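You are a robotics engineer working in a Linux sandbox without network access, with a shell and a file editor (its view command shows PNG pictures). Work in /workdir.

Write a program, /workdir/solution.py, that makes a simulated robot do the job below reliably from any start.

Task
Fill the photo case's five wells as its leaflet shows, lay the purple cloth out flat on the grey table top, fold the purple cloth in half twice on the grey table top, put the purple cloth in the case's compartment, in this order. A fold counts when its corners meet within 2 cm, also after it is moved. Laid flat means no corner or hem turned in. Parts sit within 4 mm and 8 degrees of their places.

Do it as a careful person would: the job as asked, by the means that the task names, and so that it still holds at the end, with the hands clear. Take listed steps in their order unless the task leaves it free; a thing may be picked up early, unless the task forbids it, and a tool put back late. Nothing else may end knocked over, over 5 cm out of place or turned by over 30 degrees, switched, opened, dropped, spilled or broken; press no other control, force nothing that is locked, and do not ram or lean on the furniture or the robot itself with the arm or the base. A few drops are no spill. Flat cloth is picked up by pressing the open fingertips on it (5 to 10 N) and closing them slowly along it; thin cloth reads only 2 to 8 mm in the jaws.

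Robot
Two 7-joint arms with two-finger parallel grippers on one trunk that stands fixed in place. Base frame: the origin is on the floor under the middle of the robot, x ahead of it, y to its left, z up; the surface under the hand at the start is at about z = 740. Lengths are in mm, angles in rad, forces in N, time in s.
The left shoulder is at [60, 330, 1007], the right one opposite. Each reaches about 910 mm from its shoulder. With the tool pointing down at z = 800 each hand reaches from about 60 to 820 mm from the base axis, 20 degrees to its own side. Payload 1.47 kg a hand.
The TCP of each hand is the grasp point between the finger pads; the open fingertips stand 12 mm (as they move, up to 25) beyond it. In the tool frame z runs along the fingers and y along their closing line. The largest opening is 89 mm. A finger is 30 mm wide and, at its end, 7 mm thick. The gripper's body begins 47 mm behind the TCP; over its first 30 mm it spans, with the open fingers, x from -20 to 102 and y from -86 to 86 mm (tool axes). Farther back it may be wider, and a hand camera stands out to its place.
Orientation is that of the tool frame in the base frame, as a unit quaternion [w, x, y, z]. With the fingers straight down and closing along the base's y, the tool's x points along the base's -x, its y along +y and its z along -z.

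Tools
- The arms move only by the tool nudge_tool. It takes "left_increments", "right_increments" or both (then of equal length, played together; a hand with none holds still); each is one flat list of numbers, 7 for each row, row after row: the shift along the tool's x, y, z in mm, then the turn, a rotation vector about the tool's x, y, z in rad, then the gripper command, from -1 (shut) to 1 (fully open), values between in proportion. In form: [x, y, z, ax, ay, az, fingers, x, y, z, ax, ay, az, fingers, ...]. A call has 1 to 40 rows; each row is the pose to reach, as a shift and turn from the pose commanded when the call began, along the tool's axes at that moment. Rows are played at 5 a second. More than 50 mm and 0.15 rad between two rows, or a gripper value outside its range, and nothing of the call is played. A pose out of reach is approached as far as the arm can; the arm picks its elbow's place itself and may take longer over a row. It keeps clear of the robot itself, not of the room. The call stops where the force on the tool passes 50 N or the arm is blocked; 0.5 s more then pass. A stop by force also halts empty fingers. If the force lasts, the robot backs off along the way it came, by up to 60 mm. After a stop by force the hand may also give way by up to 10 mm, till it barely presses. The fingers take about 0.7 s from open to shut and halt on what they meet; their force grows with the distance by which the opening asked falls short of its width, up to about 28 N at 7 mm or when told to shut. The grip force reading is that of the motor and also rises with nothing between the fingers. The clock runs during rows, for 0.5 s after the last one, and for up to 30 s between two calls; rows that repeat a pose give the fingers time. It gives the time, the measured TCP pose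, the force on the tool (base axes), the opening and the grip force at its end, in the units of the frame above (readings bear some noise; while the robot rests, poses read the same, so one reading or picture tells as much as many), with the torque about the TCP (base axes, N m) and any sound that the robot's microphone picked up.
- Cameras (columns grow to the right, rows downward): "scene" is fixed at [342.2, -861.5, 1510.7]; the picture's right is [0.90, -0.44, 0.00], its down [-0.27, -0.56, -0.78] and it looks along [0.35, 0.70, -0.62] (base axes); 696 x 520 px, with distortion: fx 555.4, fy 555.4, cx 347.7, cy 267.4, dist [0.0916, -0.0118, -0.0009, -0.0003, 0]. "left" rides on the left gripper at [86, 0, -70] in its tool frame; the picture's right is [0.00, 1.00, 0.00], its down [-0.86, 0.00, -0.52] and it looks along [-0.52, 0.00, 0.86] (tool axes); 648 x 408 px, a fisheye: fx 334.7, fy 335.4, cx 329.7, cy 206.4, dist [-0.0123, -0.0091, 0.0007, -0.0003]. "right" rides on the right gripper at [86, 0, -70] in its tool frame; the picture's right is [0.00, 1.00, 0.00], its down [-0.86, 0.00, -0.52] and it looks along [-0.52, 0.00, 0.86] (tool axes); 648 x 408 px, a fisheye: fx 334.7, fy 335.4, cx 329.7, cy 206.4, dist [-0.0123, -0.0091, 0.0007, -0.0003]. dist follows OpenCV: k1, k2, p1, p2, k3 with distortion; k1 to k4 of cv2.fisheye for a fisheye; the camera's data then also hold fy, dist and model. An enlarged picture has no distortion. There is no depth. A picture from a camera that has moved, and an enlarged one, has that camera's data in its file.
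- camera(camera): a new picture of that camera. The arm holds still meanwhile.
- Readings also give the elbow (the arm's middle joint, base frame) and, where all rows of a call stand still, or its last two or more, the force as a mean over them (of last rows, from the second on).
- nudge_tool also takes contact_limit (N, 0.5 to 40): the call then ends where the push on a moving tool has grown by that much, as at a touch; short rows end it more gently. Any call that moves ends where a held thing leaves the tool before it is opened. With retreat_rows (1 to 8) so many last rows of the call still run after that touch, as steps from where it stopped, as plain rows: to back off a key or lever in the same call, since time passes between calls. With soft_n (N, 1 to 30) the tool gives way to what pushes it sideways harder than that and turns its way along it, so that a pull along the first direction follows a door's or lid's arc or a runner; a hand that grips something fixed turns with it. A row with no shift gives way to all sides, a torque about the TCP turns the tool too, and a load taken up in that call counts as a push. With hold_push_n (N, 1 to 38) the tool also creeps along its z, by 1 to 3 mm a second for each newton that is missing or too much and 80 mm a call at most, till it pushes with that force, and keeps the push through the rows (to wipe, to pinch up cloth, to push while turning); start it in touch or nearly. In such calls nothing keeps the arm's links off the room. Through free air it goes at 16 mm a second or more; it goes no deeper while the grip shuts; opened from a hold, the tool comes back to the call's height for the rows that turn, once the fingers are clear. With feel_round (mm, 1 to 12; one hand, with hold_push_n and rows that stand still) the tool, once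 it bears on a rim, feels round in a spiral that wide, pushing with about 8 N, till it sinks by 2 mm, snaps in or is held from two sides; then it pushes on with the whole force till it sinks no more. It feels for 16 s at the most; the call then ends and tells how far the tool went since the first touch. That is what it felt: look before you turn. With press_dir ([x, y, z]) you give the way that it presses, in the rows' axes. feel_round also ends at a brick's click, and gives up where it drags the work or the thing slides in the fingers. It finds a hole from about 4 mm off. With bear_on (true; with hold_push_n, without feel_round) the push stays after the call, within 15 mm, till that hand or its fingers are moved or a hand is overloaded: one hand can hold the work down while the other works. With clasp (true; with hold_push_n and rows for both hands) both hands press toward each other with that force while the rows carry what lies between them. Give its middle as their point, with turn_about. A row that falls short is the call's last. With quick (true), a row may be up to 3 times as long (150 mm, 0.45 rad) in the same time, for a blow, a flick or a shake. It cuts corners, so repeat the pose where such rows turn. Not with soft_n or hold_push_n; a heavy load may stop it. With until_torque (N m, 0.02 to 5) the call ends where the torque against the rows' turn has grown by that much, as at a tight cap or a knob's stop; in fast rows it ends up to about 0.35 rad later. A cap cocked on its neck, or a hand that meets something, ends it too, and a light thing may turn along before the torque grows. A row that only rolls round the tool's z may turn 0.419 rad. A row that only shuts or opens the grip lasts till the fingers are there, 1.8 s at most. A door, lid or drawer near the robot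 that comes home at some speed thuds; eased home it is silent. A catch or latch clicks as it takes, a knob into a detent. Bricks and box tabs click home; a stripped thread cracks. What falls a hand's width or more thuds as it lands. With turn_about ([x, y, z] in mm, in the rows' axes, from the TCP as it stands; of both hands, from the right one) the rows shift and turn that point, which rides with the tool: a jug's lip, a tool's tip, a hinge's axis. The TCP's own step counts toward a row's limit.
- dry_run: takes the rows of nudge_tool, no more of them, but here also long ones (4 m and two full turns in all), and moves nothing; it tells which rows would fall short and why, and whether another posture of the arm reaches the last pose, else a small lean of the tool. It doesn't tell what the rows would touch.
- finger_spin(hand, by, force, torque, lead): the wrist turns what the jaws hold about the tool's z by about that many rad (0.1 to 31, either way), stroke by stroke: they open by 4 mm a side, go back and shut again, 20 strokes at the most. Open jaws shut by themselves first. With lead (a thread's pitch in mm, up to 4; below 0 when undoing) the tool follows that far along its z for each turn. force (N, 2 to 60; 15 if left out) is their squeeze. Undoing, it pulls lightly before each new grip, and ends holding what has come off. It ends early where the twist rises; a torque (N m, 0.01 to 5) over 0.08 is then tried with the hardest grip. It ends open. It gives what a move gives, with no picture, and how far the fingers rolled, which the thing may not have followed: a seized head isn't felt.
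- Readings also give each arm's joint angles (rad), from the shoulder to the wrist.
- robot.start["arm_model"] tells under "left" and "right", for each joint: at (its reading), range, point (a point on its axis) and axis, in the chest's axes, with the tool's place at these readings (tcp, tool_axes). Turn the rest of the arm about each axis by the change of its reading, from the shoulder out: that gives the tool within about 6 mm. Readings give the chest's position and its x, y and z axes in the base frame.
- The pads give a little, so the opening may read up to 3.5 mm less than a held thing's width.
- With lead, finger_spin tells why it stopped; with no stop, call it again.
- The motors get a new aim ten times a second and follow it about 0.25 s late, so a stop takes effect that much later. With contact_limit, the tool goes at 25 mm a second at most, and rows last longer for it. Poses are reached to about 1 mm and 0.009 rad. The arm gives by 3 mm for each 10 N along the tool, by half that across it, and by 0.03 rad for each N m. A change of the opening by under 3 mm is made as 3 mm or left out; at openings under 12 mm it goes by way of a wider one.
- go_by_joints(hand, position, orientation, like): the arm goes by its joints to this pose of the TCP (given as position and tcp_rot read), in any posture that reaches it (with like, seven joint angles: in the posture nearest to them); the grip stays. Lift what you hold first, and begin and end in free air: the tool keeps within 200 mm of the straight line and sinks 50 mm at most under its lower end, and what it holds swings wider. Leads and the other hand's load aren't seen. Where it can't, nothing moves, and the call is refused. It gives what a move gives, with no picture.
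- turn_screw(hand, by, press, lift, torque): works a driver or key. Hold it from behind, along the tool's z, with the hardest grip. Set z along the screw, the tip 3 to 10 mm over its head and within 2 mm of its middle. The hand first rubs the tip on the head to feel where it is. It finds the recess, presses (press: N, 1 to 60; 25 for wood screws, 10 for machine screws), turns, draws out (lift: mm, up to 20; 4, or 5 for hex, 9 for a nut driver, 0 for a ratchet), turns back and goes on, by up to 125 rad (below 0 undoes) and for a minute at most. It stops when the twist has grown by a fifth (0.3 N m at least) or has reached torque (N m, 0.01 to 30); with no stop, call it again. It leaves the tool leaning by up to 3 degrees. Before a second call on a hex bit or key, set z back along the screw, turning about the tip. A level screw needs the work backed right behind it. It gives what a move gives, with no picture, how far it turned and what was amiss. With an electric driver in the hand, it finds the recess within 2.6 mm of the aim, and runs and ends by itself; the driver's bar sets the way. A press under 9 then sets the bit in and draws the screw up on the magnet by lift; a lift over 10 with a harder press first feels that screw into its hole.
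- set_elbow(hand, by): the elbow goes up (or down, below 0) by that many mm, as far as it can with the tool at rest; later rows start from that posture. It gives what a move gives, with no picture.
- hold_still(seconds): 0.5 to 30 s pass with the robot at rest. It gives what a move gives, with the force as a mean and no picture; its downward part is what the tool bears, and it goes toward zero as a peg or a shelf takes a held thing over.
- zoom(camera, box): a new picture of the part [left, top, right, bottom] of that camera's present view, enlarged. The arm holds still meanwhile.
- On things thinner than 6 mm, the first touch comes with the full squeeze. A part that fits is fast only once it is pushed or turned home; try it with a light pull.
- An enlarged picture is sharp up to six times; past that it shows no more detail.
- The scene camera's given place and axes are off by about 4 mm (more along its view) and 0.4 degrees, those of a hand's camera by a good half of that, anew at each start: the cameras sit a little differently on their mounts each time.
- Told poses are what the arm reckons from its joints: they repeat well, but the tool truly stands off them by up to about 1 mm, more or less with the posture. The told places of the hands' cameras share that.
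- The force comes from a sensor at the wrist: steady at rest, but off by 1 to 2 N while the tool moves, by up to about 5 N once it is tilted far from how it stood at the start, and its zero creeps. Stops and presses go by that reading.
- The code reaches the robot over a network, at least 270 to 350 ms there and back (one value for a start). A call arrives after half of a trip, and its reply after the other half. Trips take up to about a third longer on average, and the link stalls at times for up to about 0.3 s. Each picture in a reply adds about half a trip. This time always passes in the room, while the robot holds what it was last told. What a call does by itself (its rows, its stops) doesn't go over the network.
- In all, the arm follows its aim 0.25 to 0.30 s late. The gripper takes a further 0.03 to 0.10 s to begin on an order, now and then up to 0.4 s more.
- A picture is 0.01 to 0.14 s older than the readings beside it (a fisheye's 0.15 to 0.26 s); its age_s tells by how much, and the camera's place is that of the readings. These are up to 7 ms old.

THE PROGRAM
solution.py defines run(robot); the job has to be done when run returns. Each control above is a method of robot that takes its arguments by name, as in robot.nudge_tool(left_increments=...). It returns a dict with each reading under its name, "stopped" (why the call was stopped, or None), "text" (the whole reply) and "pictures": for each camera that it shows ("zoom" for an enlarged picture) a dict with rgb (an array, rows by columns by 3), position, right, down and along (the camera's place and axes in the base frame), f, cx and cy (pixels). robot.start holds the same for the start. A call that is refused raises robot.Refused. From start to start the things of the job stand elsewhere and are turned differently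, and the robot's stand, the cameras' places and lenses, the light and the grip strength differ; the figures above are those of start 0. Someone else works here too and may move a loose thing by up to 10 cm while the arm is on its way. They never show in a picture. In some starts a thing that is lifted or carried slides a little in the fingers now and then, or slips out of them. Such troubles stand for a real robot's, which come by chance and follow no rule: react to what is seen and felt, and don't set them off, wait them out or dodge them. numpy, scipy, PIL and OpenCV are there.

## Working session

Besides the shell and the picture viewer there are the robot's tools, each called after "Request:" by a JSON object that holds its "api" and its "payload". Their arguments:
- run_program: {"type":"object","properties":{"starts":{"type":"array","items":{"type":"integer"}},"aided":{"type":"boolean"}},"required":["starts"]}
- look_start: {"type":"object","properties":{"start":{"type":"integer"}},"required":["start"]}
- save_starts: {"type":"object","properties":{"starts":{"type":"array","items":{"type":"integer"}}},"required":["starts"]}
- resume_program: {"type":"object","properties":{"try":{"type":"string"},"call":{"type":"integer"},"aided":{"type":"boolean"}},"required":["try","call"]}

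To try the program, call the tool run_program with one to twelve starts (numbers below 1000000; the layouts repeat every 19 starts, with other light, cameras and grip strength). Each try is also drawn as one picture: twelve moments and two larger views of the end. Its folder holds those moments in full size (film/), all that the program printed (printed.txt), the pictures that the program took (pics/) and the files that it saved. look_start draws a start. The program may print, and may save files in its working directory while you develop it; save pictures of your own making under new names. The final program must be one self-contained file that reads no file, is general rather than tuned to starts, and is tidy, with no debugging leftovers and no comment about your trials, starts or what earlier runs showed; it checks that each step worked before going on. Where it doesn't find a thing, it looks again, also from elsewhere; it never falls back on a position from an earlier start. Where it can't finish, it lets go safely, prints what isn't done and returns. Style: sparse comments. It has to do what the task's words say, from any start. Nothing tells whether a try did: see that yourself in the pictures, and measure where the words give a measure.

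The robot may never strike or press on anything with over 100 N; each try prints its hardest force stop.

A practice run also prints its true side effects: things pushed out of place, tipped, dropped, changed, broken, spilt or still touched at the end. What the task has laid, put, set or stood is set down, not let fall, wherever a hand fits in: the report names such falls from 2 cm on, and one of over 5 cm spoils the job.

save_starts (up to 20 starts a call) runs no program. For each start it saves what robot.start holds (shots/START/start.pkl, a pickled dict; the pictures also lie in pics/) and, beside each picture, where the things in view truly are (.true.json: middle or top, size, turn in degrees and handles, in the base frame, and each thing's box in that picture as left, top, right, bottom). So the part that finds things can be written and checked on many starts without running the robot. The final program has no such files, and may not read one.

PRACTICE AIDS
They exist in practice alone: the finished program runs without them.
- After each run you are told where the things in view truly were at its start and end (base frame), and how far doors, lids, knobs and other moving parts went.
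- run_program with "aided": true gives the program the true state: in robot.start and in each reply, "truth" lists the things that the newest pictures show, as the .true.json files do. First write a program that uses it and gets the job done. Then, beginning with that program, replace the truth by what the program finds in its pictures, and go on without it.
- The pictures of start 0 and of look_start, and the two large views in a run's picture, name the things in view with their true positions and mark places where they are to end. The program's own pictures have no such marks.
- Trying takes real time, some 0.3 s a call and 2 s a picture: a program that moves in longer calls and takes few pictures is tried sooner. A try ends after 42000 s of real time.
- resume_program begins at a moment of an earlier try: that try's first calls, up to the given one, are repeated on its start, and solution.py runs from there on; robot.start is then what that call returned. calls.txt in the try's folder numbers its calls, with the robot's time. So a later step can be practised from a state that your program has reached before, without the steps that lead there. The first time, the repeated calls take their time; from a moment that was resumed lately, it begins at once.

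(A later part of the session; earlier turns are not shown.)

View /workdir/v/a.png

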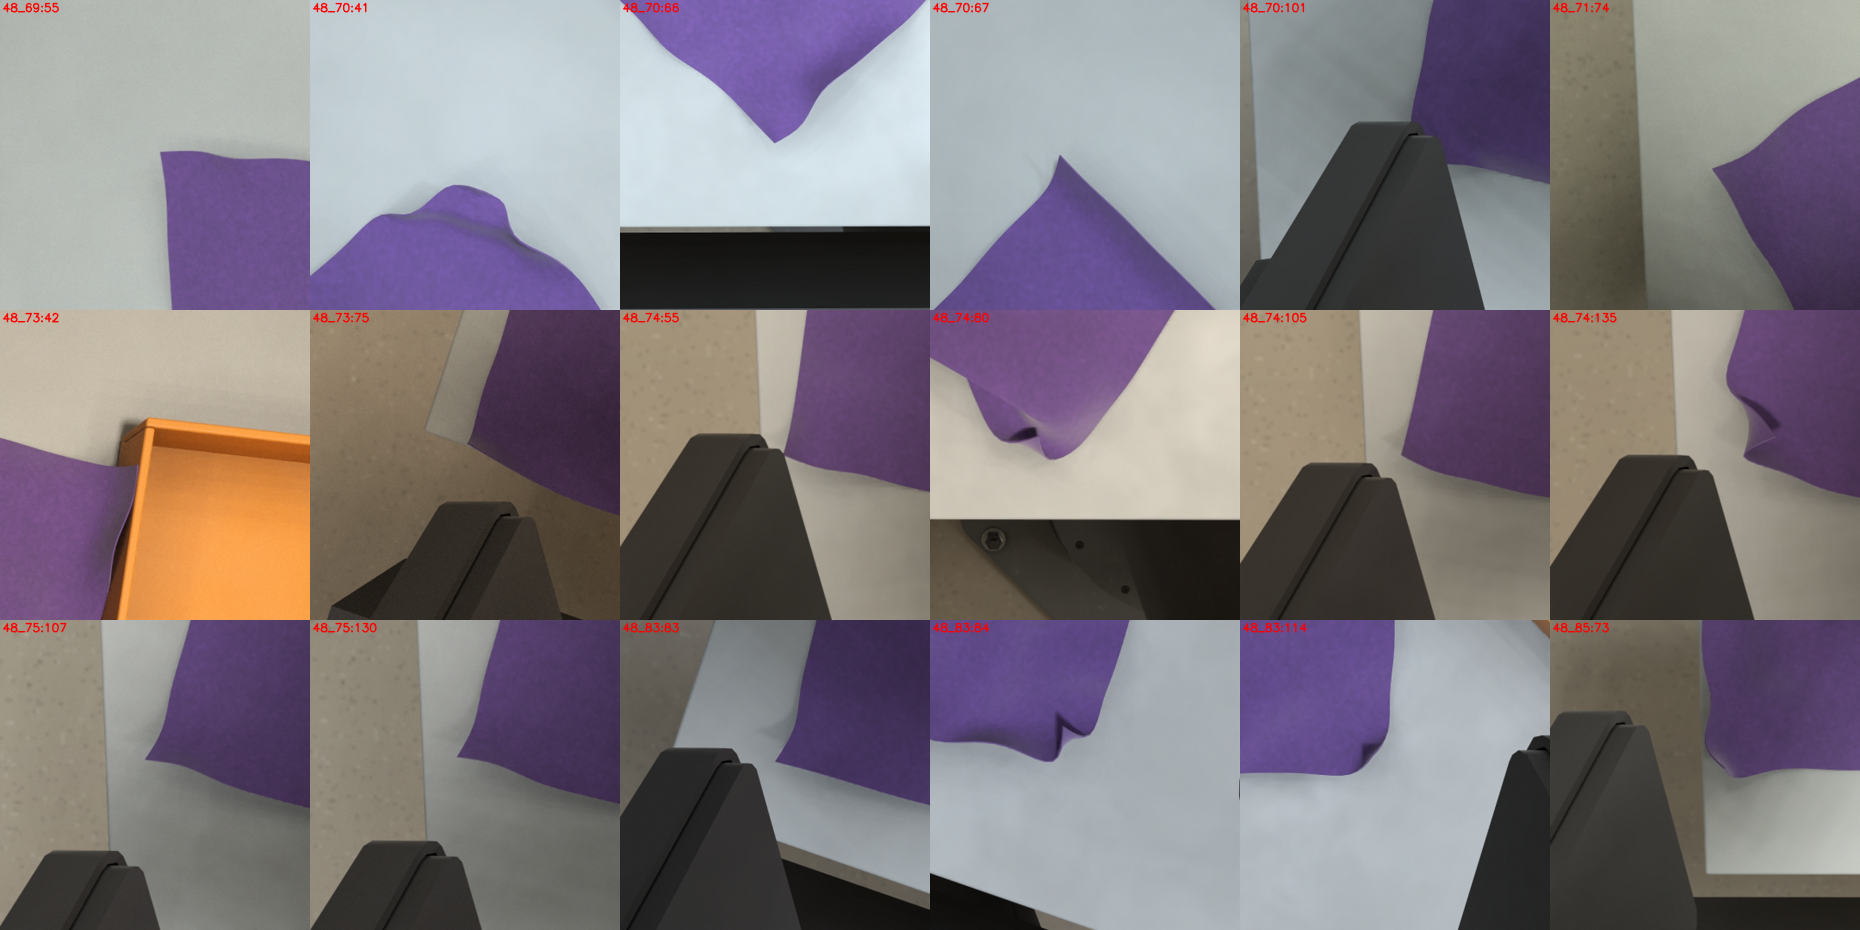

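```bash
cd /workdir; ls -d runs/02[0-2]*; for d in runs/021* runs/022*; do echo == $d; grep -v '^\[' $d/log.txt | cut -c1-150 | tail -22; done | head -90; cat v/head.py exp.py
```

```text
runs/020_start8
runs/021_start8
runs/022_start8
== runs/021_start8
VARIANT dict(w=60,a=25,b=20,roll=0,F=8,seq=[[60,52,44],[36,28],[20,13,0,0]])
z 2.4 gf 2.4 [0.35, 0.06, -0.01]
   cloth {'centre': [416.0, 147.0, 742.0], 'top_z': 759.0, 'own_corners': [[338.0, -14.0, 748.0], [326.0, 311.0, 741.0], [336.0, 314.0, 759.0], [340.0
z 2.7 gf 1.8 [0.2, 0.05, -0.03]
   cloth {'centre': [413.0, 141.0, 742.0], 'top_z': 768.0, 'own_corners': [[343.0, -6.0, 746.0], [322.0, 304.0, 741.0], [331.0, 307.0, 758.0], [340.0,
z 2.8 gf 3.0 [0.07, 0.06, -0.01]
   cloth {'centre': [410.0, 133.0, 743.0], 'top_z': 777.0, 'own_corners': [[342.0, 4.0, 745.0], [316.0, 293.0, 741.0], [322.0, 295.0, 756.0], [343.0, 
   cloth {'centre': [406.0, 138.0, 754.0], 'top_z': 832.0, 'own_corners': [[339.0, 23.0, 801.0], [316.0, 293.0, 741.0], [324.0, 295.0, 758.0], [341.0,
== runs/022_start8
VARIANT dict(w=60,a=25,b=20,a1=66,pl=20,pr=5,h1=9,wipe=80)
gf [19.9, 19.8]
gf again [20.1, 19.6]
   cloth {'centre': [425.0, 129.0, 743.0], 'top_z': 768.0, 'own_corners': [[343.0, 4.0, 750.0], [347.0, 293.0, 741.0], [360.0, 297.0, 760.0], [339.0, 
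   cloth {'centre': [423.0, 189.0, 780.0], 'top_z': 874.0, 'own_corners': [[341.0, 165.0, 843.0], [347.0, 294.0, 741.0], [360.0, 297.0, 760.0], [332.0
   cloth {'centre': [423.0, 221.0, 746.0], 'top_z': 773.0, 'own_corners': [[346.0, 231.0, 744.0], [348.0, 296.0, 741.0], [350.0, 298.0, 748.0], [331.0
   cloth {'centre': [423.0, 230.0, 744.0], 'top_z': 775.0, 'own_corners': [[343.0, 253.0, 760.0], [348.0, 297.0, 741.0], [350.0, 299.0, 741.0], [331.0
   cloth {'centre': [423.0, 233.0, 743.0], 'top_z': 758.0, 'own_corners': [[340.0, 313.0, 748.0], [348.0, 298.0, 741.0], [350.0, 299.0, 741.0], [330.0
   cloth {'centre': [423.0, 233.0, 743.0], 'top_z': 758.0, 'own_corners': [[340.0, 313.0, 748.0], [348.0, 298.0, 741.0], [350.0, 299.0, 741.0], [330.0
exec(open('/workdir/exp.py').read())
import traceback
def setup(api):
    global x,b,room,f,L,R
    x=Spy(api); b=Robot(x); room=Room(b); T=TrueRoom(x)
    room.table,room.case=T.table,T.case; room.check_case=lambda v:0; room.look_for_case=lambda:0
    C=x.cloth()[:,:2]; room.cloth=np.array(x.truth['purple cloth']['centre'][:2]); f=Folder(b,room); L,R=b.hands
def rep(n,hands=()):
    t=x.truth['purple cloth']; C=np.array(t['own_corners']); a=heading(f.ahead); m=C.mean(0); D=C-m
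    say(n,'at',m.round(),'fwd',(D[:,:2]@a).round(),'lat',(D[:,:2]@left_of(a)).round(),'z',D[:,2].round(),'max',round(np.linalg.norm(C[:,None]-C,axis=2).max()),'top',t['top_z'],L.width,R.width)
    for h in hands: closeup(b,h)
def run(api):
    setup(api)
    try: go()
    except Exception: say(traceback.format_exc())
exec(open('/workdir/dev.py').read())
def variant():
    L=open('/workdir/v/queue').read().split('\n'); open('/workdir/v/queue','w').write('\n'.join(L[1:])); say('VARIANT',L[0]); return eval(L[0])
def tcp(xy,h,rot,w=0): return at(xy,740+h+14*abs(rot[2,0]))-tip_length(w)*rot[:,2]
def pinch2(b,T,w,F=8,step=7):
    b.follow({h:[(tcp(p,70,R,w),R,w)] for h,(p,R) in T.items()},settle=0)
    b.follow({h:[(tcp(p,z,R,w),R,w) for z in (30,10,4,1,-1)] for h,(p,R) in T.items()},speed=150)
    b.play({h:[(h.pos,h.rot,o) for o in list(np.linspace(w,16,5))+[0,0]] for h in T},hold_push_n=F)
def closeup(b,h): return b.zoom(h,h.pos+25*h.rot[:,2],55)
def overview(b,c,r=230):
    L,R=b.left,b.right; y=bearing(L.rot[:,1])-90; y=np.clip(round((y%360)/90)*90,90,270)
    p,Q=cam_pose(at(c-30*heading(y),1150),y,-15)
    b.follow({L:[(p,Q,89)],R:[([400,-230,950],tool_axes(bearing(R.rot[:,1])-90),None)]}); b.zoom(L,at(c,740),r); return b.api.cloth()

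def draglay(b,hands,ends,rots,d,hang,extra,h1=4,speed=150,pics=()):
    """ends: xy of tips when laid"""
    prof=[(hang+extra,hang+20),(hang+extra-50,hang-25),(hang-30,hang-35),(0,h1)]
    P={h:[(tcp(ends[h]-d*s,z,rots[h]),rots[h],None) for s,z in prof] for h in hands}
    b.follow({h:[(h.pos+[0,0,hang+20],None,None),P[h][0]] for h in hands},speed=speed,settle=3); b.api.cloth()
    for h in pics: b.look(h)
    b.follow({h:P[h][1:] for h in hands},speed=speed,settle=0); b.api.cloth()
```

```bash
cd /workdir && wc -l src/*
```

```text
     1 src/ORDER
   257 src/base.py
   438 src/cloth.py
   154 src/clothplan.py
   109 src/clothsee.py
   103 src/main.py
   232 src/motion.py
   263 src/parts.py
   165 src/partsee.py
   144 src/room.py
   214 src/roomsee.py
  2080 total
```

```bash
cd /workdir && cat src/cloth.py
```

```text
# ---------------------------------------------------------------- handling the cloth

PINCH_FORCE = 8.0
THIN_RIDGE, THICK_RIDGE = 2.45, 3.0
SLANT = 40
SURVEY_PITCH = 26
STROKED_DIAGONAL = 498.0


def holds_cloth(hand):
    return 0.6 < hand.width < 22


def above(route, height, opening=None):
    return {hand: [(poses[0][0] + height * UP, poses[0][1], opening)] for hand, poses in route.items()}


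def anywhere(centres, _):
    return excess(np.linalg.norm(centres - [480, 150], axis=-1), 150)


class Folder:
    def __init__(self, robot, room):
        self.robot, self.room, self.planner = robot, room, Planner(robot, room)
        self.chance = np.random.default_rng(0)
        self.ahead = 0.0
        self.last_held = []

    # ---- looking

    def survey(self, z=TABLE_Z + 2, yaw=180):
        robot, room = self.robot, self.room
        for _ in range(5):
            hand, aim = robot.left if room.cloth[1] > 0 else robot.right, at(room.cloth, TABLE_Z)
            robot.rearrange({hand: (*hand.vantage(aim, 500, yaw, -SURVEY_PITCH, SURVEY_PITCH), MAX_OPENING)})
            wide = robot.look(hand)
            heap = find_heap([wide], room.table)
            if heap is None:
                room.survey()
                continue
            room.cloth = (heap.min(0) + heap.max(0)) / 2
            if norm(room.cloth - aim[:2]) < 80:
                radius = np.abs(at(heap - room.cloth, 0) @ wide.axes[:, :2]).max() + 35
                shape = Silhouette(robot.zoom(hand, at(room.cloth, TABLE_Z), radius), room.cloth, z)
                if shape.share < 0.03:
                    continue
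                say("survey", shape.centre, shape.share * 100, [(t.corner.round().tolist(), round(t.flaw, 1)) for t in shape.tips], [round(length_of(e)) for e in shape.edges])
                Spy.me.cloth()
                room.check_case(wide)
                return shape
        raise GiveUp("the cloth was not found")

    def calibrate(self, shape):
        """Learn how the left camera sits, from a second picture of the flat cloth with the hand turned round."""
        hand, first = self.robot.left, shape.view
        other = self.survey(yaw=20)
        slides = turn([0, 1, 0], -SURVEY_PITCH)[:, :2]
        shift = slides @ np.linalg.lstsq(((first.tool[1] - other.view.tool[1]) @ slides)[:2], other.centre - shape.centre, rcond=None)[0]
        say("  left mount", shift)
        if norm(shift) < 9:
            hand.mount[:3] += shift
            other.view.remount(hand.mount)
        return Silhouette(other.view, other.centre, other.z)

    # ---- moving

    def approach(self, goals, shape):
        """Bring the hands over the cloth; with a shape, True only if it still lies so."""
        robot, first = self.robot, next(iter(goals))
        for hand in goals:
            robot.untangle(hand)
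        return robot.rearrange(goals) and (shape is None or shape.matches(robot.look(first), first.pos))

    def touch(self, grasp, route, shape):
        """Set the fingertips on the cloth at the route's start."""
        if self.approach({hand: path[0] for hand, path in above(route, HOVER, grasp.opening).items()}, shape):
            self.robot.follow(above(route, -2), speed=25, settle=0, contact_limit=5)
            if all(hand.pos[2] < route[hand][0][0][2] + 18 for hand in route):
                return True
            self.release(grasp.hands, grasp.opening)
        return False

    def gather(self, hands, opening, last):
        """Press the open fingertips on the cloth and close them along it."""
        openings = [opening] * 3 + [*np.arange(opening - 8, max(last + 2, 14), -8), last, last]
        self.robot.play({hand: [(hand.pos, hand.rot, width) for width in openings] for hand in hands}, hold_push_n=PINCH_FORCE)

    def pinch(self, grasp, route, shape=None, double=False):
        """Pinch the cloth up and try the hold. Of two layers the lower one would slip out if the jaws shut while pressing."""
        robot, opening = self.robot, grasp.opening
        if self.touch(grasp, route, shape):
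            self.gather(route, opening, self.TENT[0] if double else 0)
            if double:
                robot.play({hand: [(hand.pos + self.TENT[1] * UP, hand.rot, width) for width in (hand.opening,) * 3 + (0,) * 4] for hand in route})
            say("  pinched", [hand.width for hand in route])
            Spy.me.cloth()
            if all(map(holds_cloth, route)) and robot.follow(above(route, 18), speed=90) and all(map(holds_cloth, route)):
                say("  lifted", [hand.width for hand in route])
                if not double or min(hand.width for hand in route) > THIN_RIDGE:
                    return True
            self.unpinch(grasp, route, double)
        return False

    TENT = (18, 11)  # dev

    def unpinch(self, grasp, route, smooth):
        self.robot.follow(above(route, 3), speed=25, settle=0, contact_limit=5)
        if smooth:
            self.robot.play({hand: [(hand.pos, hand.rot, width) for width in grasp.opening * ramp(np.arange(10), 3, 8)] for hand in route},
                            hold_push_n=PINCH_FORCE)
        self.release(grasp.hands, grasp.opening)

    def scoop(self, grasp, route, shape):
        """Slip the lower of the slanted fingers under the raised crease and shut the upper one on it."""
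        robot, hand = self.robot, grasp.hands[0]
        position, rot, _ = route[hand][0]
        position, lead = position + (grasp.opening - 4) / 2 * upper_side(rot), at(6 * heading(grasp.ahead), 0)
        if self.approach({hand: (position + lead - HOVER * rot[:, 2], rot, grasp.opening)}, shape):
            robot.move(hand, position + lead, speed=25, settle=0, contact_limit=5)
            if hand.pos[2] < position[2] + 8:
                robot.move(hand, position, speed=25, settle=0)
                robot.grip([hand], 16, rows=4, settle=0)
                robot.grip([hand], 0, settle=2)
                say("  scooped", hand.width)
                if holds_cloth(hand):
                    return True
            self.release([hand], grasp.opening)
        return False

    def release(self, hands, opening):
        robot = self.robot
        robot.grip(hands, opening, rows=2, settle=0)
        robot.follow({hand: [(hand.pos - 25 * hand.rot[:, 2] + height * UP, None, None) for height in (0, HOVER - 25)]
                      for hand in hands}, speed=120, settle=0)
        for hand in hands:
            self.shed(hand)

    def shed(self, hand):
        """If the cloth clings to an open finger, rub it off on the table."""
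        robot = self.robot
        for force in (6, 9, 12):
            if not clings(robot.look(hand, bare=True), hand):
                return
            say("  snag", hand.side)
            robot.move(hand, rot=tool_axes(hand.yaw()), opening=14)
            robot.move(hand, at(hand.pos, TABLE_Z + 20), speed=25, contact_limit=4)
            robot.grip([hand], 75, rows=6, hold_push_n=force)
            robot.move(hand, hand.pos + 90 * UP, speed=120)

    def carry(self, route, first, last):
        arrived = self.robot.follow({hand: poses[first:last] for hand, poses in route.items()}, speed=150)
        say("  w", [hand.width for hand in route])
        Spy.me.cloth()
        return all(holds_cloth(hand) and (arrived or norm(hand.pos - poses[last - 1][0]) < 25) for hand, poses in route.items())

    def lay(self, route, first, opening):
        """Follow the route to its end on the table and let go."""
        if all(map(holds_cloth, route)) and self.carry(route, first, -1):
            self.robot.follow({hand: poses[-1:] for hand, poses in route.items()}, speed=25, contact_limit=6)
            self.last_held = [(hand.fingertips()[:2], hand.width > THICK_RIDGE) for hand in route]
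            self.release(list(route), opening)
        else:
            self.put_down()

    def way_down(self, hands, sheet):
        """A route that lays the cloth which those hands hold now, or None."""
        tips = [hand.fingertips() for hand in hands]
        line = bearing(tips[0] - tips[1]) if len(hands) == 2 else hands[0].yaw()
        grasps = []
        for ahead in [self.ahead] if len(hands) == 2 else line + np.arange(0, 360, 90):
            flips = [90 * round(wrap(hand.yaw() - ahead) / 90) for hand in hands]
            grasps.append((0, Grasp(ahead, 30, hands, [(tip, ahead) for tip in tips], flips)))

        def frames(grasp, end, goal):
            return sheet.carry(grasp, grasp.middle, grasp.ahead, end, goal, sheet.span - 8) + sheet.lay(grasp, end, goal)

        way = self.planner.best_way(grasps, sheet, anywhere, frames, holding=True)
        if way:
            self.room.cloth = way[1] - sheet.hang / 2 * heading(way[2])
        return way and way[3]

    def put_down(self):
        """Lay the cloth on the table with one hand, if any still holds it."""
        robot = self.robot
        hand, idle = sorted(robot.hands, key=holds_cloth, reverse=True)
        robot.grip([idle] if holds_cloth(hand) else robot.hands, 50)
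        lift = [(at(hand.pos, max(hand.pos[2], TABLE_Z + 200)), None, None)]
        robot.follow({hand: 2 * lift, idle: [(at(idle.pos, max(idle.pos[2], TABLE_Z + 200)), None, None), idle.rest()]})
        if holds_cloth(hand):
            route = self.way_down([hand], Sheet(0, 380, 0, 12))
            if route and self.carry(route, 0, -1):
                robot.follow({hand: route[hand][-1:]}, speed=25, contact_limit=6)
            elif holds_cloth(hand):
                robot.move(hand, at(hand.pos, TABLE_Z + 45), speed=25, contact_limit=4)
            self.last_held = []
            self.release([hand], 44)

    # ---- laying it flat

    def corner_spot(self, tip, side, inset=18, reach=20):
        """Where to pinch a tip across the edge before it (0) or after it (1), and the direction to close in."""
        along = tip.sides[side]
        inward = left_of(along) * (1 if side else -1)
        reach = np.clip(8 + (inset + 25) / np.tan(np.radians(tip.angle + 0.1)), reach, reach + 40)
        return tip.corner + reach * along + inset * inward, bearing(-inward)

    def hem_doubt(self, shape, first, second):
        """Near 0 if the outline from one tip to the other looks like a whole hem."""
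        length = norm(first.corner - second.corner)
        miss = max((length - CLOTH_SIDE - 8) / 10, (CLOTH_SIDE - 10 - length) / 30, 0)
        doubt = min(miss, 6) + 0.6 * (first.flaw + second.flaw) + min(shape.bulge(first, second) / 15, 4)
        again = [thick for tip in (first, second) for xy, thick in self.last_held if norm(tip.xy - xy) < 60]
        return doubt + (shape.share < 0.8) * (0.35 * len(again) + sum(again) + 1.7 * (len(again) > 1))

    def spread(self, shape, whim, over):
        """Take the two tips likeliest to be the ends of a hem, pull them taut and draw the cloth over the table, if `over` on its other face."""
        robot, grasps, sure = self.robot, [], set()
        for first, second in permutations(shape.tips, 2):
            spots, doubt = [self.corner_spot(first, 1), self.corner_spot(second, 0)], self.hem_doubt(shape, first, second)
            if norm(spots[0][0] - spots[1][0]) > 115 and min(shape.depth(xy) for xy, _ in spots) > 6:
                ways = self.planner.grasps(bearing(spots[1][0] - spots[0][0]) - 90 + 180 * over, 50,
                                           [(xy, closing + 180 * over) for xy, closing in spots])
                sure.update(ways if doubt < 0.8 and shape.share > 0.75 else [])
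                cost = 2 * doubt + whim * self.chance.random()
                grasps += [(cost, grasp) for grasp in ways]
        sheet = Sheet(CLOTH_SIDE - 42, 300, 100, 18, SLANT if over else -SLANT)

        def frames(grasp, end, goal):
            middle, span = grasp.middle + (60 if over else -60) * heading(grasp.ahead), grasp.span - 6
            return [grasp.start, grasp.frame(middle, grasp.ahead, 140, span),
                    *sheet.carry(grasp, middle, grasp.ahead, end, goal, span), *sheet.lay(grasp, end, goal)]

        way = self.planner.best_way(sorted(grasps, key=lambda item: item[0])[:120], sheet, anywhere, frames)
        if way is None:
            return False
        say("  neat", "OVER" if over else "same")
        grasp, end, self.ahead, route = way
        if not self.pinch(grasp, route):
            return True
        self.room.cloth = end - sheet.hang / 2 * heading(self.ahead)
        if self.carry(route, 1, -4) and grasp not in sure:
            apart = at(heading(self.ahead + 90), 0) * (470 - grasp.span) / 2
            robot.follow({hand: [(hand.pos + side * apart, None, None)] for hand, side in zip(grasp.hands, grasp.sides)},
                         speed=20, settle=0, contact_limit=3)
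            span = norm(robot.left.fingertips() - robot.right.fingertips()) - 4
            say("  span", span, [hand.width for hand in route])
            Spy.me.cloth()
            if all(map(holds_cloth, route)):
                better = self.way_down(grasp.hands, Sheet(span, sheet.hang - 65 * ramp(span - sheet.span, 40, 130), 100, 18, sheet.slant))
                if better or span < sheet.span:
                    self.lay(better, 0, 50) if better else self.put_down()
                    return True
        self.lay(route, -4, 50)
        return True

    def draw_out(self, shape):
        """Take the cloth anywhere with one hand and lay it where there is room."""
        spots = lattice(shape.centre - 200, shape.centre + 200, 20).reshape(-1, 2)
        for xy in self.chance.permutation(spots[shape.depth(spots) > 25]):
            ahead = self.chance.uniform(0, 360)
            for grasp in self.planner.grasps(ahead, 44, [(xy, ahead)]):
                steered = self.planner.steer(grasp, [grasp.start, grasp.frame(xy, ahead, 300)])
                if steered:
                    if self.pinch(grasp, steered[1]):
                        self.carry(steered[1], 1, 2)
                        self.put_down()
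                    return
        raise GiveUp("the cloth cannot be reached")

    def is_flat(self, shape):
        return shape.share > 0.965 and shape.is_oblong((326, 350), (326, 350), 7, 11) and self.room.case.gap(shape.outline).min() > -3

    def flatten(self, shape, rounds=24):
        best, stale = 0.0, 0
        for _ in range(rounds):
            best, stale = (shape.share, 0) if shape.share > best + 0.04 else (best, stale + 1)
            over = self.chance.random() < 0.6
            if stale >= 4 and shape.share < 0.7 or not (self.spread(shape, stale, over) or self.spread(shape, stale, not over)):
                self.draw_out(shape)
                best = 0.0
            shape = self.survey()
            if self.is_flat(shape):
                return shape
        raise GiveUp("the cloth would not lie flat")

    def stroke(self, first, last, closings, opening, swing=0):
        """The easiest grasp and route by which one hand goes from one point on the cloth to another, or None."""
        ways = [(*steered, grasp) for closing in closings for grasp in self.planner.grasps(closing, opening, [(first, closing)])
                if (steered := self.planner.steer(grasp, [grasp.start, grasp.frame(last, closing + swing, self.room.ground(last) - TABLE_Z)]))]
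        return min(ways, key=lambda way: way[0])[:0:-1] if ways else None

    def iron(self, shape, corner):
        """Sweep a raised corner outward, then press on both sides of its bend."""
        robot, outward = self.robot, unit(corner - shape.centre)
        way = self.stroke(corner - 85 * outward, corner - 30 * outward, [bearing(outward)], 36)
        if way:
            (hand, (first, last)), = way[1].items()
            if self.approach({hand: (first[0] + HOVER * UP, first[1], 36)}, None):
                robot.move(hand, first[0] + 3.5 * UP, speed=25, settle=0, contact_limit=4)
                robot.move(hand, last[0] + 3.5 * UP, last[1], speed=60, settle=0)
                robot.grip([hand], 36, rows=5, hold_push_n=6)
                robot.move(hand, hand.pos + HOVER * UP, speed=120, settle=0)

    def square_up(self, shape):
        """Where the weave is askew, stroke the cloth outward along its shorter diagonal; True if that was tried."""
        short, long = sorted((shape.edges[::2, 0], shape.edges[1::2, 0]), key=length_of)
        along = unit(short[1] - short[0])
        say("  diagonals", length_of(short), length_of(long))
        ways = [(*steered, grasp) for closing in (bearing(along), bearing(along) + 90)
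                for grasp in self.planner.grasps(bearing(along) - 90, 20, [(short[0] + 45 * along, closing), (short[1] - 45 * along, closing)])
                if (steered := self.planner.steer(grasp, [grasp.start]))]
        if length_of(long) - length_of(short) < 7 or not ways:
            return False
        _, route, grasp = min(ways, key=lambda way: way[0])
        if self.touch(grasp, route, shape):
            stroke = at(along, 0) * (STROKED_DIAGONAL - length_of(short)) / 2
            self.robot.play({hand: [(hand.pos + side * share * stroke, hand.rot, 20) for share in ramp(np.arange(10), 1, 8)]
                             for hand, side in zip(grasp.hands, grasp.sides)}, hold_push_n=PINCH_FORCE)
            Spy.me.cloth()
            self.release(grasp.hands, 20)
        return True

    # ---- folding

    def turning(self, centres, ahead):
        """For each free wall's inward heading: the degrees that cloth at those places must turn on its way in."""
        way = self.room.compartment().centre - centres
        course = np.degrees(np.arctan2(way[..., 1], way[..., 0]))
        return {entry: np.abs(wrap(course - ahead)) + np.abs(wrap(entry - course))
                for entry in self.room.case.yaw + np.array([90, 180, 270])}

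    def lure_strip(self, centres, goal):
        left, right = (np.linalg.norm(centres - hand.shoulder[:2], axis=-1) for hand in self.robot.hands)
        turning = np.min([list(self.turning(centres, goal + side).values()) for side in (90, -90)], axis=(0, 1))
        return excess(right - 630, 70) + excess(340 - left, 40) + excess(turning, 120)

    def lure_packet(self, centres, goal):
        right = np.linalg.norm(centres - self.robot.right.shoulder[:2], axis=-1)
        turning = np.min(list(self.turning(centres, goal).values()), axis=0)
        nose = self.room.case.gap(centres + 88 * heading(goal))
        return excess(turning, 30) + excess(right - 600, 200) + excess(62 - nose, 8) + excess(100 - nose, 50)

    def fold(self, shape, first):
        """Lift the cloth by the middles of two opposite edges, so that its halves hang together, and lay it down."""
        edges, grasps = shape.edges, []
        for pair in zip(edges[:2], edges[2:]):
            if length_of(pair[0]) > 250:
                spots = [shape.inside_middle(edge, 22) for edge in pair]
                for ahead in bearing(spots[0] - spots[1]) + np.array([90, -90]):
                    grasps += self.planner.grasps(ahead, 46 if first else 48, [(xy, ahead) for xy in spots])
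                sheet = Sheet(CLOTH_SIDE - 46 if first else norm(spots[0] - spots[1]), 150, 95, 12, SLANT)

        def frames(grasp, end, goal):
            span = min(grasp.span, sheet.span - 2)
            return [grasp.start, grasp.frame(grasp.middle, grasp.ahead, sheet.top, span),
                    *sheet.carry(grasp, grasp.middle, grasp.ahead, end, goal, span), *sheet.lay(grasp, end, goal)]

        way = grasps and self.planner.best_way([(0, grasp) for grasp in grasps], sheet, self.lure_strip if first else self.lure_packet, frames)
        if not way:
            return False
        grasp, end, goal, route = way
        if self.pinch(grasp, route, shape, not first):
            self.ahead, self.room.cloth = goal, end - sheet.hang / 2 * heading(goal)
            self.lay(route, 1, 32)
        return True

    def is_strip(self, shape):
        return shape.is_oblong((150, 180), (320, 358), 10, 22)

    def is_packet(self, shape):
        return shape.is_oblong((145, 184), (145, 184), 10, 22)

    # ---- putting it in the case

    def ways_in(self, grasp, centre):
        """Frames that draw the folded cloth low over a wall of the compartment, or else lift it in, with their costs."""
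        room = self.room
        goal, hanging = room.compartment().centre, Sheet(0, 150, 30, 22, SLANT)
        s = np.linspace(0.1, 1, 10)
        for entry, turning in self.turning(centre, grasp.ahead).items():
            # Dragged cloth follows like a trailer with its axle behind the middle.
            first, last = centre - 45 * heading(grasp.ahead), goal - 45 * heading(entry)
            pull = norm(last - first) / 3
            curve = BPoly(np.array([first, first + pull * heading(grasp.ahead), last - pull * heading(entry), last])[:, None], [0, 1])
            course = unit(curve(s, 1))
            track, tips = curve(s) + 45 * course, curve(s) + 116 * course
            heights = np.minimum(np.interp(np.linalg.norm(tips - tips[-1], axis=1), (0, 60, 170), (22, 58, 70)), 15 + 220 * s)
            yield (excess(turning, 45) + excess(80 - room.foam().gap(track).min(), 10),
                   [grasp.frame(xy, bearing(way), height, 0, SLANT) for xy, way, height in zip(tips, course, heights)])
            yield (5 + turning / 200, [grasp.frame(centre, grasp.ahead, 200),
                                       *hanging.carry(grasp, centre, grasp.ahead, tips[-1], entry, 0), *hanging.lay(grasp, tips[-1], entry)])

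    def settle_in(self, shape):
        """Press on the folded cloth in the compartment and slide it square into the middle."""
        goal = self.room.compartment()
        swing = np.mean([wrap(4 * (goal.yaw - facing(edge))) / 4 for edge in shape.edges])
        spot = shape.centre + 25 * unit(goal.centre - shape.centre)
        end = goal.centre + (turn(UP, swing) @ at(spot - shape.centre, 0))[:2]
        way = self.stroke(spot, end, goal.yaw + np.array([0, 45, 90, 135]), 60, swing)
        say("  settle", end - spot, swing, bool(way))
        if way and self.touch(*way, None):
            hand = way[0].hands[0]
            self.robot.play({hand: [(hand.pos + share * at(end - spot, 0), turn(UP, share * swing) @ hand.rot, 60)
                                    for share in ramp(np.arange(14), 3, 12)]}, hold_push_n=6)
            self.release([hand], 60)
        return bool(way)

    def stow(self, shape):
        room = self.room
        self.robot.rearrange({})
        room.look_for_case()
        if room.compartment().gap(shape.centre) < 0:
            return self.settle_in(shape)
        crease = min(shape.edges, key=lambda edge: abs(wrap(facing(edge) - self.ahead)))
        ways = []
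        for grasp in self.planner.grasps(facing(crease), 40, [(shape.inside_middle(crease, 10), facing(crease))]):
            slant = SLANT if room.case.gap(grasp.middle + 10 * heading(grasp.ahead)) > 90 else 32
            start = grasp.frame(grasp.middle, grasp.ahead, room.ground(grasp.middle) - TABLE_Z + 7.5, 0, slant)
            for cost, frames in self.ways_in(grasp, shape.centre):
                steered = self.planner.steer(grasp, [start] + frames)
                if steered:
                    ways.append((cost + steered[0] + 0.5 * (grasp.hands[0] is self.robot.left), grasp, steered[1]))
        if not ways:
            return False
        cost, grasp, route = min(ways, key=lambda way: way[0])
        say("  stow", cost, grasp.hands[0].side, round(grasp.ahead), [p[0].round().tolist() for p in route[grasp.hands[0]][::5]], [round(angle_between(p[1][:, 2], -UP)) for p in route[grasp.hands[0]]])
        if self.scoop(grasp, route, shape):
            room.cloth = room.compartment().centre
            self.lay(route, 1, 32)
        return True

    def is_stowed(self, shape):
        self.robot.rearrange({})
        self.room.look_for_case()
        say("  inside", self.room.compartment().gap(shape.outline).max())
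        return self.room.compartment().gap(shape.outline).max() < 3 and self.is_packet(shape)
```

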